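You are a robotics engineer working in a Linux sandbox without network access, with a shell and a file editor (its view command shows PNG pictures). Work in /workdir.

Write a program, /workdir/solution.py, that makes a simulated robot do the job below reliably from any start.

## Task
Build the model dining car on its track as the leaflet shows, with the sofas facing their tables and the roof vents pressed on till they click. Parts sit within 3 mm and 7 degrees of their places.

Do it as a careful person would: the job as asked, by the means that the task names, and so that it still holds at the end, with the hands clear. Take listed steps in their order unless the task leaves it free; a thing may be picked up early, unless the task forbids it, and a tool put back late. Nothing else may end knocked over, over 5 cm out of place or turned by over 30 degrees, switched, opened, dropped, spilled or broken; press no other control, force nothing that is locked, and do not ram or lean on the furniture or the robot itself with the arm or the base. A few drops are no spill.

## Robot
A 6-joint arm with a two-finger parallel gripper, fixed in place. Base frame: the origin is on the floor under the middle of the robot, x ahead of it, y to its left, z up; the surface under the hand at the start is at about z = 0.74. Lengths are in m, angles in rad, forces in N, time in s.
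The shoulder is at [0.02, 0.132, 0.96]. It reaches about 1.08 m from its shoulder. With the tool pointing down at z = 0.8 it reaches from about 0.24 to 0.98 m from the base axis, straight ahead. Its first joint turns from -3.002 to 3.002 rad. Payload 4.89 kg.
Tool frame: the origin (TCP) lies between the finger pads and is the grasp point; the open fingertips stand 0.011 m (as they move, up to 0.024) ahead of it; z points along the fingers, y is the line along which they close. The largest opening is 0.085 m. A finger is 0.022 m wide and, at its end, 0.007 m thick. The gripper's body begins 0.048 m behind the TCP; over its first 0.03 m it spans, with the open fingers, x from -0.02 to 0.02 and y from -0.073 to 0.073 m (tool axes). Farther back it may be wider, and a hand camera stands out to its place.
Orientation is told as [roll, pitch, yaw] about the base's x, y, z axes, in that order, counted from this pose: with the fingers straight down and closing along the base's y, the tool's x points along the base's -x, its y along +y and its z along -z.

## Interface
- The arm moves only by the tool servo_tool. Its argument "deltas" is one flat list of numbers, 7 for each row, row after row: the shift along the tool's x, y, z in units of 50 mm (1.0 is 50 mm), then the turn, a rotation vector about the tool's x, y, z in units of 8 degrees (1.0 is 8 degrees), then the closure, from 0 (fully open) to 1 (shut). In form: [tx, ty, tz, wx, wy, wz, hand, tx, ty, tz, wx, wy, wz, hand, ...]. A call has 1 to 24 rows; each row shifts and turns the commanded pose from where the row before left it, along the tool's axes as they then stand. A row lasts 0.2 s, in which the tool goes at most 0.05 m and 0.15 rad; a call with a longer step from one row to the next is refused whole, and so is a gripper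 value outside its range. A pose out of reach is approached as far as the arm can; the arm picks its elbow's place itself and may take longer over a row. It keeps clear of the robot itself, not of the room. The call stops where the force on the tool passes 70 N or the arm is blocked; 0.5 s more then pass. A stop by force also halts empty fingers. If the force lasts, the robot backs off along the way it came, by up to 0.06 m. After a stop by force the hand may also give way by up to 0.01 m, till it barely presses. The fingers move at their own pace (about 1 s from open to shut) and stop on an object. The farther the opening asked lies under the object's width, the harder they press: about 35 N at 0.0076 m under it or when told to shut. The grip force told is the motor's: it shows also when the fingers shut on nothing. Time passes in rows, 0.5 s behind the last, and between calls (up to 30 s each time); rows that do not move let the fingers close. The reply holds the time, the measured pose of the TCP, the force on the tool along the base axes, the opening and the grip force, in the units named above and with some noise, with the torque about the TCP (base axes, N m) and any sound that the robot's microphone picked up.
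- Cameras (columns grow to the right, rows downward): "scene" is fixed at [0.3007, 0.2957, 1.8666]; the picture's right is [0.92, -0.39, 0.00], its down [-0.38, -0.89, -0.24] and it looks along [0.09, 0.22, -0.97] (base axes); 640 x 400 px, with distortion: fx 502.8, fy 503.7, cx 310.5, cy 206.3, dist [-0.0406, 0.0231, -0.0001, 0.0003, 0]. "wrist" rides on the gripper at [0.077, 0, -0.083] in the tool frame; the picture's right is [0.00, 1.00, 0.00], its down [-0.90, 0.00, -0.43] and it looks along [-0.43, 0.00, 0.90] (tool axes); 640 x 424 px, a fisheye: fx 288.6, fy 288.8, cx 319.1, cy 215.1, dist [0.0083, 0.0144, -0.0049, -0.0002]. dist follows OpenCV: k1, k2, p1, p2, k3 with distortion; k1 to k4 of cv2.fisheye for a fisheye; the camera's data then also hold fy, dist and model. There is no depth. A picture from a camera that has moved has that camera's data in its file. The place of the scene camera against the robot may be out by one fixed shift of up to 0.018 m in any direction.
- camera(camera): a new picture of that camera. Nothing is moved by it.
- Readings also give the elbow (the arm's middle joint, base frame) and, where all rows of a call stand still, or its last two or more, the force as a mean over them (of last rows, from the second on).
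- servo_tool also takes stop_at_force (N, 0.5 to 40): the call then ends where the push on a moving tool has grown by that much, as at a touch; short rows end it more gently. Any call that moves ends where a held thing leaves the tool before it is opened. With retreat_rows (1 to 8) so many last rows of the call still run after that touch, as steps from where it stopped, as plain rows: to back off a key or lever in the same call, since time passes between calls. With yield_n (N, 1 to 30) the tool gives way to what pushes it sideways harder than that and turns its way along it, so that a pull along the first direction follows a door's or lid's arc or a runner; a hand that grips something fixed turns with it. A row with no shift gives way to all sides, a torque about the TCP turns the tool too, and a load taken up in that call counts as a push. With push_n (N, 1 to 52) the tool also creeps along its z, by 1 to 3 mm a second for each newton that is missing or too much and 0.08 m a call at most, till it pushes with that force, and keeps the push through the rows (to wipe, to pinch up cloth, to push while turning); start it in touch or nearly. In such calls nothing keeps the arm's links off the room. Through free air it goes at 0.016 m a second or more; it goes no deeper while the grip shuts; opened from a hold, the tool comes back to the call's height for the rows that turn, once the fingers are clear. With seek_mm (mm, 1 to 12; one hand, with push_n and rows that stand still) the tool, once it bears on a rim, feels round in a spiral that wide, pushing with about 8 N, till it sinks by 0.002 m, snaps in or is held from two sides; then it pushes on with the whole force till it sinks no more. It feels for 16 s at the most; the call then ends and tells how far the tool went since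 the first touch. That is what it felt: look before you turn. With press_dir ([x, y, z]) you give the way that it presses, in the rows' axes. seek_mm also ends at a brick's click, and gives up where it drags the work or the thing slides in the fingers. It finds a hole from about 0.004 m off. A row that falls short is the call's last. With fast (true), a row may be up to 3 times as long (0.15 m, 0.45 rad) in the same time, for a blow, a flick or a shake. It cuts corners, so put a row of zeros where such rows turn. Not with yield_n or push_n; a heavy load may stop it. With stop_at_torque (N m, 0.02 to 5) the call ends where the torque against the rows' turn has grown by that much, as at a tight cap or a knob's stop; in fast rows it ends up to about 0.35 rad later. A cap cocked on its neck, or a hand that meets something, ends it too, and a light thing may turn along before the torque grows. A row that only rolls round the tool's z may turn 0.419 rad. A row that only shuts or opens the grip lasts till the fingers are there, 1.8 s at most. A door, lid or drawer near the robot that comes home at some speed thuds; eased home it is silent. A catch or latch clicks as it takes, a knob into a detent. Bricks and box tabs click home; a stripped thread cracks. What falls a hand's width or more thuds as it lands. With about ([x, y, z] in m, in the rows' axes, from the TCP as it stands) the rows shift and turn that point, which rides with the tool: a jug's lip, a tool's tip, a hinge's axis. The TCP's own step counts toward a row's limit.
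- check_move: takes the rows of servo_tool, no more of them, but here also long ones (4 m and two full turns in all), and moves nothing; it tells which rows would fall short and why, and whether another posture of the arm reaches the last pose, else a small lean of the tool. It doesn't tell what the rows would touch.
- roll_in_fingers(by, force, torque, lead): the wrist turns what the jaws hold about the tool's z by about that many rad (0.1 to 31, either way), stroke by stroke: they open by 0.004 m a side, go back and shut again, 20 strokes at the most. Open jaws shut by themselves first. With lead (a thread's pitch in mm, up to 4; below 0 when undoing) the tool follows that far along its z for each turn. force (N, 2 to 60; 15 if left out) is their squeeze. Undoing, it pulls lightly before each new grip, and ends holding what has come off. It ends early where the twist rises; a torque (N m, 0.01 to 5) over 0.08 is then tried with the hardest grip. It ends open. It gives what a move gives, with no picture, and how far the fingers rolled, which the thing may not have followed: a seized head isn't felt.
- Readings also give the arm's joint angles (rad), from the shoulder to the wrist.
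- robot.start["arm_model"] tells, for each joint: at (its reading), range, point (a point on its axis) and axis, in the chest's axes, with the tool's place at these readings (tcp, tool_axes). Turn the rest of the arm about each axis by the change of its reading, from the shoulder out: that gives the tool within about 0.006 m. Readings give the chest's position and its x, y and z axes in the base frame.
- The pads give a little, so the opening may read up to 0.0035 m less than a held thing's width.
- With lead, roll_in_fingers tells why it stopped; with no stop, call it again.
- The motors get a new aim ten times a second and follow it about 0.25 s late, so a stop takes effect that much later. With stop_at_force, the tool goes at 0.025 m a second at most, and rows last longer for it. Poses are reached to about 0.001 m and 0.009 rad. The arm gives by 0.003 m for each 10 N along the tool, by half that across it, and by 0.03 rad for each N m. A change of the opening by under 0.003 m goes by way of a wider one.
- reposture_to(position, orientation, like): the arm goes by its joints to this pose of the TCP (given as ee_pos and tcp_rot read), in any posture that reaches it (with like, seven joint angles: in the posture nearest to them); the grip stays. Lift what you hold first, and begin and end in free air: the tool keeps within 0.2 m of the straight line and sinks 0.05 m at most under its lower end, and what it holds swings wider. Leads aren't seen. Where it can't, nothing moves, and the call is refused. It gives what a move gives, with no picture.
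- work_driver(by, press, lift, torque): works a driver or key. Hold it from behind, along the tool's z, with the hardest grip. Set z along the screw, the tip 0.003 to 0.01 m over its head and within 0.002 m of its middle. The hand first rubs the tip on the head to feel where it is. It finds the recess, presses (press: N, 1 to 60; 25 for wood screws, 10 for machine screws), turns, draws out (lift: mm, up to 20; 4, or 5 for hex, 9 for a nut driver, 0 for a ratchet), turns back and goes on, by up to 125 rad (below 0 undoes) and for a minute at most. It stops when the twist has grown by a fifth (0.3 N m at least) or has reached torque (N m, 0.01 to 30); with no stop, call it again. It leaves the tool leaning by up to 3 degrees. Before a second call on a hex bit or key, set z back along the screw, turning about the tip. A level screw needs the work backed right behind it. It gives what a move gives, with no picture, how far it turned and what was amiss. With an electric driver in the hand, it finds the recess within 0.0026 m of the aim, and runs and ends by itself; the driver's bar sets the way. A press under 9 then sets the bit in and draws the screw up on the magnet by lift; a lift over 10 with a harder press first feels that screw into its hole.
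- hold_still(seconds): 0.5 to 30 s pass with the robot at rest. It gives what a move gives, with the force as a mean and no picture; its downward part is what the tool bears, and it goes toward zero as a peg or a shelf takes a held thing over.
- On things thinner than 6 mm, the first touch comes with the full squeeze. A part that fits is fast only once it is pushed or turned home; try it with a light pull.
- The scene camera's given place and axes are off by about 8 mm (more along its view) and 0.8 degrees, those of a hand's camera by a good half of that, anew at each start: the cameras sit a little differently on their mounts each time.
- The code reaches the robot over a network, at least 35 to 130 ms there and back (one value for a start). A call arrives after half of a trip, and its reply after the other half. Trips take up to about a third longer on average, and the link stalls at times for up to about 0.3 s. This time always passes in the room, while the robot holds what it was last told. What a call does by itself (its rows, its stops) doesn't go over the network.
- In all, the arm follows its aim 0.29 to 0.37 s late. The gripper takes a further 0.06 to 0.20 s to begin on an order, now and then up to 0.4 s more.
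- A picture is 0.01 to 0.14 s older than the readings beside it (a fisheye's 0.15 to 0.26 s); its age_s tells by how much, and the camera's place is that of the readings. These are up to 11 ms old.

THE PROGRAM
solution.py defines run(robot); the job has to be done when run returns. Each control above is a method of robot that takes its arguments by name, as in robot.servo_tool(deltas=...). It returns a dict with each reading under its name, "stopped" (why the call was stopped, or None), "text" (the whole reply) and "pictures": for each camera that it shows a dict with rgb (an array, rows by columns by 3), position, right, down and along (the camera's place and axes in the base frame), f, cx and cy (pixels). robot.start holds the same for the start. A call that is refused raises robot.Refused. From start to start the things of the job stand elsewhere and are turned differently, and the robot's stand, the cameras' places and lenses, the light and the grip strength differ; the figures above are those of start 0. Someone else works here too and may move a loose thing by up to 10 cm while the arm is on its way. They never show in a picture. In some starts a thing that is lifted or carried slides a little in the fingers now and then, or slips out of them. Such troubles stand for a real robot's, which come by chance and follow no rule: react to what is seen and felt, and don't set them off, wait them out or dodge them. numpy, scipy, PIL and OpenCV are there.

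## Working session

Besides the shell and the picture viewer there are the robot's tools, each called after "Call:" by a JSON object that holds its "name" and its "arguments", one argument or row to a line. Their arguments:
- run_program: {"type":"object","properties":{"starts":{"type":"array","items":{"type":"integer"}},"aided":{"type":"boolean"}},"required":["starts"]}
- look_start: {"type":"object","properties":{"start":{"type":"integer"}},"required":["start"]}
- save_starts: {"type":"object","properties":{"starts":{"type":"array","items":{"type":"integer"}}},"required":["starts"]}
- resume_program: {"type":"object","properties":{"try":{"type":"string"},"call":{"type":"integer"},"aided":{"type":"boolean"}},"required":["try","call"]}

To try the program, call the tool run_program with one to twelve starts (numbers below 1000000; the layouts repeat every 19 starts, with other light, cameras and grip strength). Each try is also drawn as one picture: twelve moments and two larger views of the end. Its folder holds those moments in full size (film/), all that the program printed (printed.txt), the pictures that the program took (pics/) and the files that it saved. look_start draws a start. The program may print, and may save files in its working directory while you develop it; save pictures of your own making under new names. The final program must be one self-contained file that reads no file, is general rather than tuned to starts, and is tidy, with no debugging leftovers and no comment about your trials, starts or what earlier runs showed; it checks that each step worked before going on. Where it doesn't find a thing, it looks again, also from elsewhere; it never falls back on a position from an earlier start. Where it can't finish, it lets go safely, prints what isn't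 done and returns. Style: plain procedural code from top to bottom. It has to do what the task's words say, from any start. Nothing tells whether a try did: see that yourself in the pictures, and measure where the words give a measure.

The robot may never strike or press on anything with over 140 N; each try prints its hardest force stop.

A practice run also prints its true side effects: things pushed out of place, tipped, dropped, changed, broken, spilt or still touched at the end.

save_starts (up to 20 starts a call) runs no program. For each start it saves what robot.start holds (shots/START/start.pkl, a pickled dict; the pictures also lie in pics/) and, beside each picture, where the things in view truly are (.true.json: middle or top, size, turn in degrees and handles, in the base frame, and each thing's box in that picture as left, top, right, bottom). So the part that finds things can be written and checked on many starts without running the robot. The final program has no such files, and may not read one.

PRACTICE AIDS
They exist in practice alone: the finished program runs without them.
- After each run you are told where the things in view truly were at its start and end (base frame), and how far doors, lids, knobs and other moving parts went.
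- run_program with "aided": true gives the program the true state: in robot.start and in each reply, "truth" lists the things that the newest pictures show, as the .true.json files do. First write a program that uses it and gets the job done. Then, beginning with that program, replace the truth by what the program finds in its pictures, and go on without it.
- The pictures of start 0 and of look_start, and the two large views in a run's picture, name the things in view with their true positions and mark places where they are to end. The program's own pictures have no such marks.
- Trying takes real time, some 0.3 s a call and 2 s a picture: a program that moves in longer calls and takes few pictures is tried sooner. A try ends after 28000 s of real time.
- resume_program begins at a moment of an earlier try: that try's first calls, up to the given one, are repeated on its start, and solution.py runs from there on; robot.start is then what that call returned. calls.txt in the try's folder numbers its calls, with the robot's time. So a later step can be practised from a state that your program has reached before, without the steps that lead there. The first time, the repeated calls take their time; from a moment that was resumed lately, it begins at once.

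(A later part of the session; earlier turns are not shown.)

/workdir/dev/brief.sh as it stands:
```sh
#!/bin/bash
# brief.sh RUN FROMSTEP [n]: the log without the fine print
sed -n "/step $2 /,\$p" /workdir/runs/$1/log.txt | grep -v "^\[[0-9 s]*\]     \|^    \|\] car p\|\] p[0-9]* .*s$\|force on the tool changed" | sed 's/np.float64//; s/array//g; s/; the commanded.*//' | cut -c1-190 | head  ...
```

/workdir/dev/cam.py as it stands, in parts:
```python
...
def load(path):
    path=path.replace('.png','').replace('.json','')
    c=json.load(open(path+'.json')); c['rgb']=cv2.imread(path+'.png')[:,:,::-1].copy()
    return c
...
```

```bash
cd /workdir; echo == 61; dev/brief.sh 031_start61 8 36; echo == 55; dev/brief.sh 031_start55 12 16
```

```text
== 61
[208 462s] ===== step 8 sofa (-46, 0, 53, 3.141592653589793) real 655
[211 470s] found sofa [ 71.57 779.31 740.26   0.72] tilt 0 TRUE d [-0.6 -0.3 -0.7] yaw -179.0 tilt 0
[211 470s] grip of 12 0.0s ('fit', [-179.0, 0.0], 36, 47, ([ 0.  ,  0.  , 25.92]), 'cost 1.8', 'stretch 670')
[217 483s] pick p051 gap 35.8 F [ 0.11 -0.05  0.31] [0.31 0.   1.02 0.   0.   0.  ] TRUE d [-0.4 -0.1 -0.7] yaw -179.0 tilt 0
[218 486s] TEST DROP sofa [146.53 723.83 797.36 -50.4 ] track [-358.15  -49.94   57.1 ]
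[220 490s] MISHAP sofa it slipped out of the fingers (next t11) tool [146.37 723.76 824.4  -50.91] line ['insert', 'travel', 'partial', 'set_opening', 'g', 'g', 'follow', 'note_reading', 'no
[229 512s] LOCATE p052-055 42s [146.53 723.73 797.46 -50.91] -> (([170.9 , 753.91, 749.21,  93.43]), 'tilt 90', (1.9183058613646662), 'TRUE d [ 0.  -0.3 -0.2] yaw -42.0 tilt 90')
[229 512s] found sofa [170.9  753.91 749.21  93.43] tilt 90 TRUE d [ 0.  -0.3 -0.2] yaw -42.0 tilt 90
[229 512s] grip of 380 0.1s ('SHIFT', [-0.0, 0.0], 29, np.int64(40), ([16.64,  0.18, 14.4 ]), 'cost 19.2', 'stretch 666')
[237 542s] pick p056 gap 28.8 F [-0.07  0.   -0.17] [-0.14  0.    0.85  0.    2.    0.  ] TRUE d [-0.1 -0.3 -0.2] yaw 165.0 tilt 90
[242 555s] set down [163.51 732.05 749.24  11.5 ] tilt 90 track [-351.94  -32.13    8.98]
[253 581s] LOCATE p057-060 57s [ 162.67  732.43  749.21 -104.97] -> (([163.67, 731.04, 749.21, 103.01]), 'tilt 90', (1.8337651621085171), 'TRUE d [-0.2  0.  -0.2] yaw 2.0 tilt 90')
[253 581s] found sofa [163.67 731.04 749.21 103.01] tilt 90 TRUE d [-0.2  0.  -0.2] yaw 2.0 tilt 90
[253 581s] grip of 380 0.2s ('SHIFT', [-14.0, 0.0], 29, np.int64(40), ([16.64,  0.18, 14.4 ]), 'cost 19.5', 'stretch 642')
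[260 611s] pick p061 gap 28.8 F [ 0.   -0.17 -0.17] [-0.46  0.   -0.85  0.   -4.    0.  ] TRUE d [-0.3 -1.1 -0.2] yaw -179.0 tilt 90
[265 623s] set down [149.24 718.47 749.21 -14.9 ] tilt 90 track [-352.44  -51.82    8.95]
[276 649s] LOCATE p062-065 55s [ 148.53  718.28  749.21 -104.97] -> (([148.85, 718.53, 749.21, 101.16]), 'tilt 90', (1.8755975686575048), 'TRUE d [-0.6 -0.4 -0.2] yaw 1.0 tilt 90')
[276 649s] found sofa [148.85 718.53 749.21 101.16] tilt 90 TRUE d [-0.6 -0.4 -0.2] yaw 1.0 tilt 90
[276 649s] grip of 380 0.1s ('SHIFT', [-15.0, 0.0], 29, np.int64(40), ([16.64,  0.18, 14.4 ]), 'cost 19.5', 'stretch 628')
[284 680s] pick p066 gap 28.5 F [-0.04 -0.09  0.2 ] [-0.22  0.    0.35  0.   -7.    0.  ] TRUE d [-0.7 -0.5 -0.2] yaw 131.0 tilt 90
[289 693s] set down [135.18 703.54 749.01 164.87] tilt 90 track [-351.84  -72.32    8.75]
[300 719s] LOCATE p067-070 42s [ 134.4   704.13  749.21 -104.97] -> (([135.05, 703.62, 749.21,  49.39]), 'tilt 90', (1.9030321960231653), 'TRUE d [-0.8 -0.5 -0.2] yaw 1.0 tilt 90')
[300 719s] found sofa [135.05 703.62 749.21  49.39] tilt 90 TRUE d [-0.8 -0.5 -0.2] yaw 1.0 tilt 90
[300 719s] grip of 380 0.2s ('SHIFT', [-15.0, 0.0], 29, np.int64(40), ([16.64,  0.18, 14.4 ]), 'cost 19.5', 'stretch 611')
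[307 748s] pick p071 gap 29.2 F [0.06 0.04 0.05] [ 0.08  0.   -0.15  0.    3.    0.  ] TRUE d [-0.9 -0.5 -0.2] yaw 174.0 tilt 90
[312 760s] set down [120.53 690.51 749.21 -14.78] tilt 90 track [-352.99  -91.9     8.95]
[322 784s] LOCATE p072-075 43s [ 120.26  689.98  749.21 -104.97] -> (([119.9 , 690.73, 749.21, 151.99]), 'tilt 90', (1.8464206304157518), 'TRUE d [-0.7 -0.6 -0.2] yaw 1.0 tilt 90')
[322 784s] found sofa [119.9  690.73 749.21 151.99] tilt 90 TRUE d [-0.7 -0.6 -0.2] yaw 1.0 tilt 90
[322 784s] grip of 380 0.1s ('SHIFT', [-15.0, 0.0], 29, np.int64(40), ([16.64,  0.18, 14.4 ]), 'cost 19.5', 'stretch 597')
[329 814s] pick p076 gap 29.0 F [-0.1   0.24  0.18] [-0.58  0.    0.55  0.    0.    0.  ] TRUE d [-0.6 -0.7 -0.2] yaw 70.0 tilt 90
[334 827s] set down [ 106.01  676.28  749.28 -105.13] tilt 90 track [-353.21 -112.22    9.02]
[344 852s] LOCATE p077-080 45s [ 106.13  675.83  749.21 -104.97] -> (([105.74, 676.06, 749.21, 101.7 ]), 'tilt 90', (1.888531594480472), 'TRUE d [-0.4  0.  -0.2] yaw 1.0 tilt 90')
[344 852s] found sofa [105.74 676.06 749.21 101.7 ] tilt 90 TRUE d [-0.4  0.  -0.2] yaw 1.0 tilt 90
[344 852s] grip of 380 0.2s ('SHIFT', [-15.0, 0.0], 29, np.int64(40), ([16.64,  0.18, 14.4 ]), 'cost 19.5', 'stretch 581')
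[351 880s] pick p081 gap 28.4 F [ 0.1  -0.23 -0.09] [-0.18  0.    0.15  0.   -3.    0.  ] TRUE d [-0.6 -0.2 -0.2] yaw -136.0 tilt 90
[356 893s] set down [ 105.98  675.97  749.38 -104.9 ] tilt 90 track [-353.02 -112.46    9.12]
== 55
[369 928s] ===== step 12 wall (0, 23.55, 53, 0) real 1277
[378 949s] found wall [742.38 516.5  746.57  81.8 ] tilt 0 TRUE d [-0.4 -0.5 -0.4] yaw -98.0 tilt 0
[378 949s] grip of 20 0.1s ('fit', [82.0, 0.0], 4, 15, ([ 0.  ,  0.  , 55.19]), 'cost 0.9', 'stretch 750')
[384 961s] pick p089 gap 3.6 F [ 0.33 -0.2  -0.18] [-0.86  0.    0.34 -0.    0.    0.  ] TRUE d [-0.4 -0.4 -0.4] yaw -98.0 tilt 0
[385 965s] STOPPED stopped in row 20: the held thing left the tool
[385 965s] SOUND thud
[385 965s] MISHAP wall it slipped out of the fingers (next t19) tool [704.81 251.46 911.4  -92.39] line ['insert', 'insert', 'travel', 'g', 'g', 'follow', 'note_reading', 'note_reading']
[400 1004s] LOCATE p092-095 52s [704.97 252.6  855.87 -92.39] -> (([740.41, 327.47, 758.75,  97.25]), 'tilt 82', (1.478238292531925), 'TRUE d [-1.1 -0.2 -0.1] yaw -83.0 tilt 84')
[400 1004s] found wall [740.41 327.47 758.75  97.25] tilt 82 TRUE d [-1.1 -0.2 -0.1] yaw -83.0 tilt 84
[400 1004s] grip of 88 0.3s ('SHIFT', [-262.0, 3.0], 49.6, 60.6, ([-28.  ,  14.84,  24.8 ]), 'cost -6.5', 'stretch 663')
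[401 1032s]   at [746.31 310.16 974.8  -25.99] [-206.    9.] F [-0.04 -0.04 -0.16] gap 60.0 True
[402 1036s]   at [715.91 350.76 793.5  -82.71] [-262.    3.] F [ 0.07  0.12 -0.42] gap 60.0 True
[404 1037s]   at [717.01 351.06 793.5  -82.71] [-262.    3.] F [ 0.18  0.08 -0.02] gap 60.0 True
[405 1039s]   at [714.71 352.66 778.   -82.71] [-262.    3.] F [ 0.05 -0.12  0.14] gap 60.0 True
[406 1042s]   at [714.61 352.66 778.2  -82.71] [-262.    3.] F [-0.15  0.   -0.09] gap 49.5 True
[406 1042s] pick p096 gap 49.5 F [-0.15  0.   -0.09] [0.65 0.   0.1  0.   0.27 0.  ] TRUE d [-0.  -0.7 -0.1] yaw -83.0 tilt 84
```

```bash
cd /workdir; cat > /tmp/trk.py <<'E'
import pickle,glob,sys,numpy as np
run,name=sys.argv[1],sys.argv[2]; last=None
for f in sorted(glob.glob(f'/workdir/runs/{run}/p*.pkl')):
    d=pickle.load(open(f,'rb'))
    L=[(np.round(np.array(t['centre'])*1000).astype(int).tolist(),t['yaw']) for t in d['truth'] or [] if t['name']==name]
    K=[np.round(t['pose'][:2,3]).astype(int).tolist() for t in d['cell']['things'] if t['kind'] in name]
    s=str(L)+'  known '+str(K)
    if s!=last and int(sys.argv[3])<=int(f[-7:-4])<=int(sys.argv[4]): print(f[-8:-4],d['calls'],s)
    last=s
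E
python /tmp/trk.py 031_start68 'carriage end' 8 62 | cut -c1-150 | awk '{k=$0; sub(/known.*/,"",k); sub(/^p[0-9]* [0-9]* /,"",k); if(k!=p && k!="[]  ")print; p=k}' | tail -22; dev/brief.sh 031_start70 2 22
```

```text
p011 23 [([631, 259, 765], 62.0), ([522, 140, 765], -31.0)]  known [[521, 141], [631, 256]]
p061 249 [([688, 328, 765], 48.0), ([522, 140, 765], -31.0)]  known [[521, 141], [630, 257]]
[64 150s] ===== step 2 floor (0, 0, 43, 0) real 228
[67 157s] found floor [411.65 435.55 740.34 135.06] tilt 0 TRUE d [ 0.4 -0.6 -0.8] yaw -45.0 tilt 0
[67 157s] grip of 20 0.2s ('fit', [-45.0, 0.0], 58, 69, ([ 0.  ,  0.  , 21.24]), 'cost 1.4', 'stretch 446')
[74 173s] pick p021 gap 58.0 F [0.08 0.16 0.14] [-0.    0.    0.72  0.    1.    0.  ] TRUE d [-0.1  0.1 -0.8] yaw -45.0 tilt 0
[75 176s] TEST DROP floor [431.96 449.52 804.94 172.67] track [-12.28 -92.    64.6 ]
[76 178s] SOUND thud
[77 180s] MISHAP floor it slipped out of the fingers (next t04) tool [431.82 449.57 826.8  172.67] line ['insert', 'travel', 'partial', 'set_opening', 'g', 'g', 'follow', 'note_reading', 'no
[86 202s] p025 [429. 461. 990.  -1.] 2.7s -sofa(312,429,-168|1.60)
[86 202s] LOCATE p022-025 107s [431.86 449.52 804.84 172.67] -> (([425.42, 459.35, 763.91, 175.39]), 'tilt 9', (1.8268753440370018), 'TRUE d [0.1 0.1 0.1] yaw -5.0 tilt 9')
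[86 202s] found floor [425.42 459.35 763.91 175.39] tilt 9 TRUE d [0.1 0.1 0.1] yaw -5.0 tilt 9
[86 202s] grip of 20 0.4s ('fit', [-5.0, 9.0], 58, 69, ([ 0.  ,  0.  , 21.24]), 'cost 0.8', 'stretch 453')
[93 247s] pick p026 gap 57.9 F [0.12 0.09 0.05] [ 0.47  0.    0.24  0.   -2.76  0.  ] TRUE d [-0.5 -1.2  0.1] yaw -5.0 tilt 9
[96 256s] in hand p027 [-0.04  0.25 -0.05 -0.01  1.52  1.96] gap 57.9  TRUE d [0.71 0.08 0.34] tilt 1
[97 260s] hover [-0.23  0.36 13.42  5.   -3.76 -4.06] TRUE d [ 0.5 -0.3 -0.3] yaw 135.0 tilt 1
[102 271s] lower -> -0.08
[105 275s] CHECK p028 floor True vs seat [-0.09  0.73 -1.56] TRUE d [ 0.8 -0.5 -0.8] yaw 135.0 tilt 0
[105 275s] ===== step 3 counter (0, 0, 53, 0) real 440
[108 281s] found counter [168.3  620.52 740.34 156.69] tilt 0 TRUE d [-0.3 -0.5 -0.6] yaw 156.0 tilt 0
[108 281s] grip of 24 0.3s ('fit', [-203.0, -0.0], 36, 47, ([ 0.  ,  0.  , 28.92]), 'cost 1.6', 'stretch 518')
[116 298s] pick p030 gap 35.9 F [ 0.07 -0.05  0.  ] [-0.9   0.   -0.55  0.   -0.    0.  ] TRUE d [ 0.1 -0.4  0.4] yaw 156.0 tilt 0
[119 304s] in hand p031 [ 0.19  0.13  0.01  0.03  0.05 -0.01] gap 35.9  TRUE d [ 0.34 -0.16  0.08] tilt 0
[123 311s] hover [ 0.39 -0.17  8.99  0.03  1.95 -3.99] TRUE d [ 0.5 -0.8 -0.6] yaw 135.0 tilt 0
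```

```bash
cd /workdir; for s in 53 56 58 59 60 62 69 71; do echo "== $s"; grep -h "MISHAP\|DRAGGED\|ARC\|FLIP\|set down\|LOCATE\|DRAWN\|STOPPED" runs/031_start$s/log.txt | grep -v "slipped\|left the tool" | sed 's/np.float64//; s/array//g; s/(next.*//; s/LOCATE p[0-9-]* [0-9]*s \[[^]]*\] ->/LOC/; s/TRUE d//; s/(\([0-9.]\{4\}\)[0-9]*)/\1/; s/  */ /g' | cut -c1-130; done
```

```text
== 53
[88 195s] LOC (([456.02, 425.03, 756.08, 68.76]), 'tilt 6', 1.82, ' [ 1. 1. -2.4] yaw 69.0 tilt 6')
[91 231s] MISHAP floor it could not be taken 
[102 256s] LOC (([ 456.14, 425.11, 755.96, -111.28]), 'tilt 6', 1.95, ' [ 0.9 0.9 -2.2] yaw 69.0 tilt 6')
[140 364s] LOC (([ 424.59, 576.72, 823.22, -135.32]), 'tilt 136', 1.66, ' [ 1. 0.6 -0.3] yaw 44.0 tilt 137')
[149 398s] STOPPED stopped in row 16: the force on the tool changed by as much as was asked; the commanded pose now lies on the ro
[151 402s] set down [ 336.72 503.93 758.49 -135.14] tilt 90 track [-118.08 -119.54 17.89]
[161 427s] LOC (([ 336.67, 503.4 , 758.45, -134.91]), 'tilt 90', 1.83, ' [ 0.7 0.2 -0.4] yaw 45.0 tilt 90')
[171 461s] STOPPED stopped in row 16: the force on the tool changed by as much as was asked; the commanded pose now lies on the ro
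[173 465s] set down [ 321.47 492.01 739.95 -134.78] tilt 0 track [-120.44 -138.75 -0.65]
[184 491s] LOC (([321.6 , 491.77, 740.62, 45.06]), 'tilt 0', 1.90, ' [ 0.4 0.2 -0.9] yaw 45.0 tilt 0')
[278 697s] STOPPED stopped in row 17: the force on the tool changed by as much as was asked; the commanded pose now lies on the ro
[280 701s] set down [264.73 716.73 740.4 105.25] tilt 0 track [-319.4 -19.85 -0.2 ]
[290 726s] LOC (([266.19, 717.55, 740.62, 105.41]), 'tilt 0', 1.83, ' [ 0.8 0.4 -1. ] yaw -74.0 tilt 0')
[538 1272s] LOC (([637.29, 209.35, 749.15, -3.01]), 'tilt 90', 1.76, ' [-222.9 393.3 116.9] yaw -74.0 tilt 0')
[542 1295s] STOPPED stopped in row 11: the force on the tool changed by as much as was asked; the commanded pose now lies on the r
[544 1301s] DRAGGED vent [637.29 209.35 749.15 -3.01] -> [667.29 209.35 749.15 -3.01] 19s
[555 1326s] LOC (([638.28, 209.13, 748.91, -3.82]), 'tilt 78', 1.61, ' [-224. 393.4 115.5] yaw -74.0 tilt 0')
[565 1359s] STOPPED stopped in row 15: the force on the tool changed by as much as was asked; the commanded pose now lies on the r
[567 1362s] set down [631.09 207.55 742.63 -14.92] tilt 0 track [ 299.64 -121.21 2.04]
[578 1388s] LOC (([ 629.39, 207.87, 740.6 , -153.92]), 'tilt 0', 1.96, ' [-222.4 395.1 118. ] yaw -74.0 tilt 0')
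== 56
[169 364s] LOC (([253.45, 531.49, 761.9 , -69.57]), 'tilt 180', 1.68, ' [-0.5 0.5 -1.3] yaw 110.0 tilt 180')
[182 406s] STOPPED stopped in row 16: the force on the tool changed by as much as was asked; the commanded pose now lies on the ro
[184 410s] set down [221.49 520.57 753.85 148.28] tilt 90 track [-111.45 -140.3 13.26]
[195 437s] LOC (([220.39, 521.18, 746.32, 133.76]), 'tilt 71', 1.74, ' [ 0.4 -0.2 -0.8] yaw -45.0 tilt 71')
[206 475s] STOPPED stopped in row 17: the force on the tool changed by as much as was asked; the commanded pose now lies on the ro
[208 479s] set down [216.32 528.66 740.84 135.1 ] tilt 0 track [-120.83 -138.24 0.24]
[219 506s] LOC (([217.35, 527.92, 740.62, -44.93]), 'tilt 0', 1.90, ' [-0.3 0.1 -1.3] yaw -45.0 tilt 0')
[349 791s] STOPPED stopped in row 16: the force on the tool changed by as much as was asked; the commanded pose now lies on the ro
[351 795s] set down [ 87.52 795.37 740.51 134.71] tilt 0 track [-400.57 -40.93 -0.09]
[361 820s] LOC (([ 88.03, 795.45, 740.62, 134.75]), 'tilt 0', 1.59, ' [-0. -0.4 -1. ] yaw -45.0 tilt 0')
[408 932s] LOC (([ 628.22, 391.21, 757.1 , -126.37]), 'tilt 90', 1.66, ' [ 0.4 0.1 -1. ] yaw 59.0 tilt 90')
[419 983s] STOPPED stopped in row 17: the force on the tool changed by as much as was asked; the commanded pose now lies on the ro
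[421 987s] set down [642.39 327.1 739.84 -15.18] tilt 0 track [322.86 20.84 -0.76]
[432 1013s] LOC (([642.65, 326.9 , 740.62, -14.98]), 'tilt 0', 1.53, ' [ 0.3 0.6 -0.6] yaw 165.0 tilt 0')
[633 1487s] LOC (([557.2 , 384.13, 740.6 , -77.58]), 'tilt 0', 1.61, ' [151.8 31.9 -1. ] yaw -105.0 tilt 0')
== 58
[168 367s] LOC (([ 682.58, -226.17, 740.95, 17.72]), 'tilt 0', 1.75, ' [ 0.4 0.2 -1.3] yaw -164.0 tilt 0')
[212 476s] MISHAP sofa it could not be taken 
[223 501s] LOC (([549.4 , 389.43, 740.95, -66.95]), 'tilt 0', 1.87, ' [ 0.6 0.6 -1.3] yaw 113.0 tilt 0')
[427 975s] LOC (([745.22, 52. , 740.93, 94.55]), 'tilt 0', 1.96, ' [-0.2 0. -0.3] yaw -85.0 tilt 0')
[472 1086s] LOC (([ 613.47, -198.26, 740.93, -135.11]), 'tilt 0', 1.92, ' [-0.5 0.3 -1.4] yaw 11.0 tilt 0')
== 59
[66 157s] LOC (([252.43, 516.94, 769.52, -76.04]), 'tilt 159', 1.43, ' [-0.3 -0.5 1.6] yaw -76.0 tilt 159')
[77 207s] STOPPED stopped in row 15: the force on the tool changed by as much as was asked; the commanded pose now lies on the row
[79 211s] set down [ 179.69 663.47 765.39 -135.15] tilt 90 track [-342.67 -19.77 24.86]
[90 239s] LOC (([ 179.81, 663.54, 763.43, -134.98]), 'tilt 90', 1.55, ' [ 0.4 -1.8 -0.4] yaw -135.0 tilt 90')
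[103 296s] STOPPED stopped in row 14: the force on the tool changed by as much as was asked; the commanded pose now lies on the ro
[105 300s] set down [153.76 688.97 740.28 74.94] tilt 0 track [-379.04 -20.09 -0.24]
[116 327s] LOC (([154.46, 689.62, 740.53, 75.03]), 'tilt 0', 1.56, ' [-1.5 -0.6 -2.8] yaw 75.0 tilt 0')
[243 630s] LOC (([366.03, 505.57, 808.31, 144.55]), 'tilt 103', 1.35, ' [-1.4 -0.5 -0.1] yaw -34.0 tilt 101')
[246 660s] STOPPED stopped in row 11: the force on the tool changed by as much as was asked; the commanded pose now lies on the ro
[248 668s] DRAGGED sofa [366.03 505.57 808.31 144.55] -> [309.46 449.01 808.31 144.55] 29s
[259 692s] LOC (([364.92, 504.94, 808.68, 149.93]), 'tilt 104', 1.49, ' [-1.3 -0.7 -0.3] yaw -34.0 tilt 101')
[263 721s] STOPPED stopped in row 11: the force on the tool changed by as much as was asked; the commanded pose now lies on the ro
[265 729s] DRAGGED sofa [364.92 504.94 808.68 149.93] -> [308.35 448.37 808.68 149.93] 31s
[275 752s] LOC (([362.53, 502.87, 808.42, 141.67]), 'tilt 102', 1.36, ' [-0.6 -0.3 -0.3] yaw -33.0 tilt 101')
[300 845s] LOC (([338.33, 515.65, 793.2 , -43.56]), 'tilt 62', 1.30, ' [-3.2 2.4 2. ] yaw -120.0 tilt 90')
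[303 864s] MISHAP sofa it could not be taken 
[314 890s] LOC (([354.75, 499. , 802.71, 177.39]), 'tilt 90', 1.32, ' [-0.6 -0.2 -0.7] yaw -120.0 tilt 90')
[325 934s] STOPPED stopped in row 16: the force on the tool changed by as much as was asked; the commanded pose now lies on the ro
[327 937s] set down [ 281.03 421.08 740.58 -134.94] tilt 0 track [ -99.6 -119.44 0.06]
[338 962s] LOC (([ 281.91, 421.68, 740.55, -134.5 ]), 'tilt 0', 1.72, ' [-0.9 -0.7 -0.9] yaw 45.0 tilt 0')
[444 1212s] LOC (([690.81, 215.26, 757.03, 93.96]), 'tilt 90', 1.82, ' [-1.3 -0.4 -1. ] yaw -169.0 tilt 90')
[455 1272s] STOPPED stopped in row 18: the force on the tool changed by as much as was asked; the commanded pose now lies on the r
[457 1276s] set down [ 690.7 207.06 740.66 -105.02] tilt 0 track [341.39 19.02 0.14]
[468 1304s] LOC (([ 691.39, 207.94, 740.55, -105.55]), 'tilt 0', 1.76, ' [-0.9 -0.9 -0.5] yaw 75.0 tilt 0')
[664 1774s] LOC (([623.05, 392.89, 740.53, -85.72]), 'tilt 0', 1.85, ' [-90. -54.9 118. ] yaw 155.0 tilt 0')
[683 1825s] LOC (([609.79, 337.83, 749.08, -61.84]), 'tilt 90', 1.39, ' [-73.3 -6.4 116.9] yaw 155.0 tilt 0')
[686 1846s] STOPPED stopped in row 11: the force on the tool changed by as much as was asked; the commanded pose now lies on the r
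[688 1853s] DRAGGED vent [609.79 337.83 749.08 -61.84] -> [649.79 337.83 749.08 -61.84] 20s
[698 1879s] LOC (([628.04, 343.31, 749.08, 106.52]), 'tilt 90', 1.68, ' [-92.9 -12.4 116.9] yaw 155.0 tilt 0')
[701 1897s] STOPPED stopped in row 11: the force on the tool changed by as much as was asked; the commanded pose now lies on the r
[703 1902s] DRAGGED vent [628.04 343.31 749.08 106.52] -> [658.04 343.31 749.08 106.52] 20s
[713 1926s] LOC (([639.19, 345.29, 748.87, -79.65]), 'tilt 78', 1.57, ' [-104.9 -14.5 115.6] yaw 155.0 tilt 0')
[724 1964s] STOPPED stopped in row 15: the force on the tool changed by as much as was asked; the commanded pose now lies on the r
[726 1968s] set down [663.1 350.89 742.25 -74.73] tilt 0 track [220.14 101.17 1.73]
[737 1996s] LOC (([ 663. , 352.7 , 740.53, -176. ]), 'tilt 0', 1.89, ' [-130. -14.7 118. ] yaw 155.0 tilt 0')
== 60
[191 395s] STOPPED stopped in row 18: the force on the tool changed by as much as was asked; the commanded pose now lies on the ro
[193 398s] set down [ 484.91 -131.08 739.25 0.21] tilt 0 track [ 280.25 -179.52 -1.08]
[204 425s] LOC (([ 485.01, -130.93, 740.35, -0.1 ]), 'tilt 0', 1.74, ' [ 1. -0.1 -0.7] yaw -180.0 tilt 0')
[231 497s] LOC (([ 499.17, -109.88, 740.35, -6.62]), 'tilt 0', 1.80, ' [ 0.8 0.9 -0.7] yaw 173.0 tilt 0')
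[372 824s] LOC (([577.81, -27.59, 752.73, 6.63]), 'tilt 90', 1.84, ' [ 0.8 0.5 -0.8] yaw 170.0 tilt 90')
[384 874s] STOPPED stopped in row 17: the force on the tool changed by as much as was asked; the commanded pose now lies on the ro
[386 878s] set down [522.83 -29.59 740.23 149.88] tilt 0 track [ 178.76 -141.59 -0.1 ]
[396 901s] LOC (([522.73, -29.97, 740.35, 150.02]), 'tilt 0', 1.83, ' [ 0.5 1. -0.3] yaw -30.0 tilt 0')
[503 1184s] LOC (([762.16, 329.35, 750.03, -90.1 ]), 'tilt 4', 1.32, ' [ 1. 0.8 -0.8] yaw -90.0 tilt 4')
[542 1303s] STOPPED stopped in row 12: the force on the tool changed by as much as was asked; the commanded pose now lies on the r
[544 1309s] DRAGGED roof [758.47 90.22 740.33 91.42] -> [779.68 69. 740.33 91.42] 15s
[561 1349s] LOC (([778.36, 69.68, 740.33, 91.45]), 'tilt 0', 1.99, ' [0.6 1.3 0.3] yaw -89.0 tilt 0')
== 62
[127 278s] STOPPED stopped in row 16: the force on the tool changed by as much as was asked; the commanded pose now lies on the ro
[129 281s] set down [202.27 710.52 740.14 135.09] tilt 0 track [-259.79 -18.96 -0.1 ]
[143 310s] LOC (([201.86, 709.79, 740.26, -44.6 ]), 'tilt 0', 2.00, ' [ 0.1 0.2 -0.9] yaw -45.0 tilt 0')
[256 553s] LOC (([ 152.35, 680.62, 740.26, -153.22]), 'tilt 0', 1.92, ' [-0.3 0.4 -0.6] yaw 26.0 tilt 0')
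[327 711s] LOC (([ 589.19, 442.34, 759.58, -149.95]), 'tilt 78', 1.64, ' [0.6 0.6 0.3] yaw 31.0 tilt 78')
[341 766s] STOPPED stopped in row 17: the force on the tool changed by as much as was asked; the commanded pose now lies on the ro
[343 769s] set down [652.18 373.28 739.87 135.06] tilt 0 track [296.87 60.28 -0.36]
[354 796s] LOC (([652.09, 373.32, 740.26, 135.81]), 'tilt 0', 1.84, ' [ 0.4 0.1 -0.2] yaw -44.0 tilt 0')
[444 1013s] LOC (([234.31, 778.3 , 759.99, -69.42]), 'tilt 79', 1.50, ' [-0.1 1.2 0.1] yaw -69.0 tilt 81')
[453 1059s] DRAWN OUT [-47.72 -11.45 1.48]
[458 1075s] STOPPED stopped in row 15: the force on the tool changed by as much as was asked; the commanded pose now lies on the r
[460 1079s] set down [248.62 844.14 765.99 -48.7 ] tilt 90 track [-321.4 108.34 25.75]
[477 1123s] LOC (([248.61, 844.72, 760.82, -48.72]), 'tilt 89', 1.58, ' [0. 0.6 0.6] yaw 131.0 tilt 90')
[549 1311s] ===== step 14 FLIP
[578 1385s] LOC (([517.9 , 530.45, 740.24, 135.82]), 'tilt 0', 1.94, ' [0.1 0.6 0.4] yaw -44.0 tilt 0')
[581 1412s] STOPPED stopped in row 11: the force on the tool changed by as much as was asked; the commanded pose now lies on the r
[583 1418s] DRAGGED roof [517.9 530.45 740.24 135.82] -> [546.18 558.73 740.24 135.82] 20s
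[602 1461s] LOC (([545.64, 559.94, 740.24, 135.91]), 'tilt 0', 2.00, ' [0.4 0.1 0.4] yaw -44.0 tilt 0')
== 69
[124 281s] STOPPED stopped in row 17: the force on the tool changed by as much as was asked; the commanded pose now lies on the ro
[126 284s] set down [221.98 620.16 740.82 44.87] tilt 0 track [-181.25 -120.09 0.3 ]
[136 310s] LOC (([221.88, 619.9 , 740.54, 44.93]), 'tilt 0', 1.87, ' [ 0.1 -0.9 -1.2] yaw 45.0 tilt 0')
[215 482s] LOC (([ 684.79, 383.73, 749.47, -108.59]), 'tilt 90', 1.84, ' [-0.4 -1. -0.5] yaw -56.0 tilt 90')
[225 522s] STOPPED stopped in row 18: the force on the tool changed by as much as was asked; the commanded pose now lies on the ro
[227 525s] set down [745.7 350.08 739.99 -74.98] tilt 0 track [379.99 59.46 -0.53]
[238 552s] LOC (([745.79, 349.54, 740.54, -74.92]), 'tilt 0', 1.65, ' [-0.8 -0.5 -0.9] yaw 105.0 tilt 0')
[242 578s] MISHAP sofa it could not be taken 
[252 603s] LOC (([811.85, 306.1 , 740.54, -82.84]), 'tilt 0', 1.76, ' [ 0.2 -0.1 -0.9] yaw 97.0 tilt 0')
[434 1016s] LOC (([333.02, 871.38, 760.99, 121.48]), 'tilt 88', 1.50, ' [ 0.1 -0.4 -0. ] yaw -58.0 tilt 90')
[445 1064s] STOPPED stopped in row 17: the force on the tool changed by as much as was asked; the commanded pose now lies on the r
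[447 1068s] set down [298.6 861.31 762.49 -45.18] tilt 90 track [-297.66 104.56 21.97]
[463 1107s] LOC (([299.21, 860.69, 760.88, -45.41]), 'tilt 89', 1.55, ' [-0.6 -0.3 0.5] yaw -45.0 tilt 90')
[490 1192s] ===== step 14 FLIP
[526 1282s] LOC (([536.25, 681.57, 749.16, 137.64]), 'tilt 6', 1.69, ' [-0.8 -1.1 -9.5] yaw 138.0 tilt 180')
[536 1320s] MISHAP roof it could not be taken 
[552 1360s] LOC (([526.81, 671.58, 755.29, 137.47]), 'tilt 180', 1.84, ' [ 0.2 -0.6 -0.9] yaw 138.0 tilt 180')
[566 1411s] ARC STOPPED
[567 1414s] STOPPED stopped in row 10: the force on the tool changed by as much as was asked; the commanded pose now lies on the r
[569 1418s] set down [607.08 603.24 813.91 135.07] tilt 57 track [102.94 140.35 73.39]
[587 1461s] LOC (([616.4 , 594.53, 740.52, 134.68]), 'tilt 0', 1.81, ' [-0.4 -0.5 0.1] yaw -45.0 tilt 0')
[613 1537s] LOC (([616.97, 596.19, 740.52, -45.36]), 'tilt 0', 1.75, ' [-1. -0.2 0.1] yaw -45.0 tilt 0')
== 71
[119 263s] STOPPED stopped in row 17: the force on the tool changed by as much as was asked; the commanded pose now lies on the ro
[121 266s] set down [419.95 758.82 740.4 45.24] tilt 0 track [-240.03 218.81 -0. ]
[132 293s] LOC (([ 419.7 , 758.95, 740.42, -134.69]), 'tilt 0', 1.82, ' [-0.7 0.1 -0.7] yaw 45.0 tilt 0')
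[156 363s] LOC (([423.43, 692.34, 740.42, 65.67]), 'tilt 0', 1.84, ' [-0.4 0.7 -0.7] yaw 65.0 tilt 0')
[167 402s] STOPPED stopped in row 17: the force on the tool changed by as much as was asked; the commanded pose now lies on the ro
[169 406s] set down [421.15 759.43 740.64 45.08] tilt 0 track [-239.62 220.09 0.23]
[180 432s] LOC (([421.09, 759.91, 740.42, 46.23]), 'tilt 0', 1.89, ' [-1.1 0.1 -0.7] yaw 45.0 tilt 0')
[487 1102s] LOC (([532.3 , 512.74, 740.4 , 139.59]), 'tilt 0', 2.01, ' [-0.3 0.3 0.2] yaw -40.0 tilt 0')
[532 1218s] LOC (([552.9 , 199.46, 740.4 , -63.54]), 'tilt 0', 1.82, ' [-0.9 0.5 -0.9] yaw -133.0 tilt 0')
```

```bash
cd /workdir; for s in 62 69; do echo "== $s"; sed -n '/step 14 FLIP/,/step 15/p' runs/031_start$s/log.txt | grep -v "^\[[0-9 s]*\]     \|^    \|\] car p\|\] p[0-9]* .*s$" | grep "  at \|ARC\|SOUND\|set down\|grip of\|pick\|STOPPED" | sed 's/np.float64//; s/array//g; s/; the commanded.*//' | cut -c1-150 | head -34; done; grep -l FLIP runs/031*/log.txt
```

```text
== 62
[552 1318s] grip of 2 0.1s ('SHIFT', [-44.0, -60.0], 58, 69, ([111.69,   0.  ,  20.88]), 'cost -19.3', 'stretch 691')
[559 1335s] pick p109 gap 57.8 F [ 0.13 -0.08  0.15] [ 0.08  0.    0.31  0.   -2.    0.  ] TRUE d [-0.1  1.1  0.4] yaw -44.0 tilt 0
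[560 1341s] STOPPED stopped in row 20: the held thing left the tool
[578 1385s] grip of 20 0.4s None
[578 1385s] grip of 73 2.5s None
[579 1404s]   at [548.06 512.91 991.5  -25.53] [-206.    9.] F [-0.05  0.09 -0.15] gap 0.0 True
[580 1409s]   at [ 512.26  537.01  794.6  -119.9 ] [60. -0.] F [ 0.25  0.11 -0.38] gap 0.0 True
[581 1412s] STOPPED stopped in row 11: the force on the tool changed by as much as was asked
[581 1412s]   at [ 509.96  537.81  778.8  -119.9 ] [60. -0.] F [-0.5 -0.5  0.2] gap 0.0 False
[582 1416s]   at [ 538.06  566.71  778.8  -119.9 ] [60. -0.] F [-1.51 -0.84  4.47] gap 0.0 True
[583 1418s]   at [ 537.46  567.11  822.7  -119.9 ] [60. -0.] F [ 0.04 -0.06  0.38] gap 0.0 True
[602 1461s] grip of 20 0.2s ('fit', [-44.0, 0.0], 58, 69, ([ 0.  ,  0.  , 21.24]), 'cost 1.4', 'stretch 630')
[610 1495s] pick p122 gap 58.3 F [-0.03 -0.01  0.17] [-0.07  0.   -0.28  0.   -2.    0.  ] TRUE d [-0.1  1.4  0.4] yaw -44.0 tilt 0
== 69
[494 1200s] grip of 2 0.1s ('SHIFT', [-41.0, -60.0], 58, 69, ([111.69,   0.  ,  20.88]), 'cost -19.3', 'stretch 792')
[502 1219s] pick p108 gap 57.9 F [ 0.01 -0.12  0.18] [-0.14  0.   -0.02  0.    3.    0.  ] TRUE d [-0.6 -0.7  0.1] yaw 139.0 tilt 0
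[506 1238s]   at [609.36 600.28 941.4  -45.18] [-225.   74.] F [ 0.   -0.03 -1.36] gap 57.9 True
[508 1242s]   at [634.76 574.48 911.5  -44.61] [-225.   62.] F [-0.4  0.5  2.7] gap 57.9 True
[510 1244s] STOPPED stopped in row 10: the held thing left the tool
[526 1282s] grip of 20 0.1s ('fit', [-42.0, -0.0], 58, 69, ([ 0.  ,  0.  , 21.24]), 'cost 1.5', 'stretch 750')
[533 1312s] STOPPED stopped in row 1: the held thing left the tool
[536 1320s] MISHAP roof it could not be taken (next t22) tool [539.76 685.28 792.7  137.6 ] line ['g', 'g', 'pick_up']
[552 1360s] grip of 224 0.1s ('SHIFT', [-43.0, -60.0], 58, 69, ([111.69,  -0.  ,  -7.33]), 'cost -18.9', 'stretch 745')
[561 1397s] pick p122 gap 57.9 F [ 0.06 -0.1   0.08] [-0.47  0.    0.37 -0.   -8.   -0.  ] TRUE d [-0.1 -0.3  0.1] yaw 138.0 tilt 180
[563 1407s]   at [584.76 622.48 940.7  135.08] [-45.  74.] F [-0.18  0.34 -1.59] gap 57.9 True
[564 1408s]   at [586.16 623.38 941.7  135.08] [-45.  74.] F [ 0.13  0.37 -1.23] gap 57.9 True
[566 1411s]   at [559.56 649.98 913.   134.79] [-45.  63.] F [-1.3 -0.5  4.1] gap 57.9 False
[566 1411s] ARC STOPPED
[567 1414s] STOPPED stopped in row 10: the force on the tool changed by as much as was asked
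[567 1414s]   at [559.16 651.08 903.2  134.79] [-45.  63.] F [ 0.4  0.  -1.5] gap 57.9 False
[568 1415s]   at [559.06 651.18 902.8  134.91] [-45.  63.] F [-0.32  0.04 -0.44] gap 67.2 True
[569 1418s]   at [524.26 685.38 927.4  134.79] [-45.  63.] F [-0.26  0.06  0.09] gap 67.2 True
[569 1418s] set down [607.08 603.24 813.91 135.07] tilt 57 track [102.94 140.35  73.39]
[587 1461s] grip of 20 0.1s ('fit', [-45.0, -0.0], 58, 69, ([ 0.  ,  0.  , 21.24]), 'cost 1.4', 'stretch 705')
[595 1492s] pick p129 gap 58.1 F [0.09 0.01 0.24] [0.16 0.   0.64 0.   0.   0.  ] TRUE d [-1.3 -0.4  0.1] yaw -45.0 tilt 0
[596 1494s] STOPPED stopped in row 6: the held thing left the tool
[613 1537s] grip of 20 0.1s ('fit', [-45.0, 0.0], 58, 69, ([ 0.  ,  0.  , 21.24]), 'cost 1.4', 'stretch 706')
[621 1566s] pick p136 gap 57.9 F [-0.15 -0.13  0.05] [-0.07  0.    0.04  0.   -0.    0.  ] TRUE d [-0.8 -1.   0.1] yaw -45.0 tilt 0
runs/031_start62/log.txt
runs/031_start69/log.txt
```

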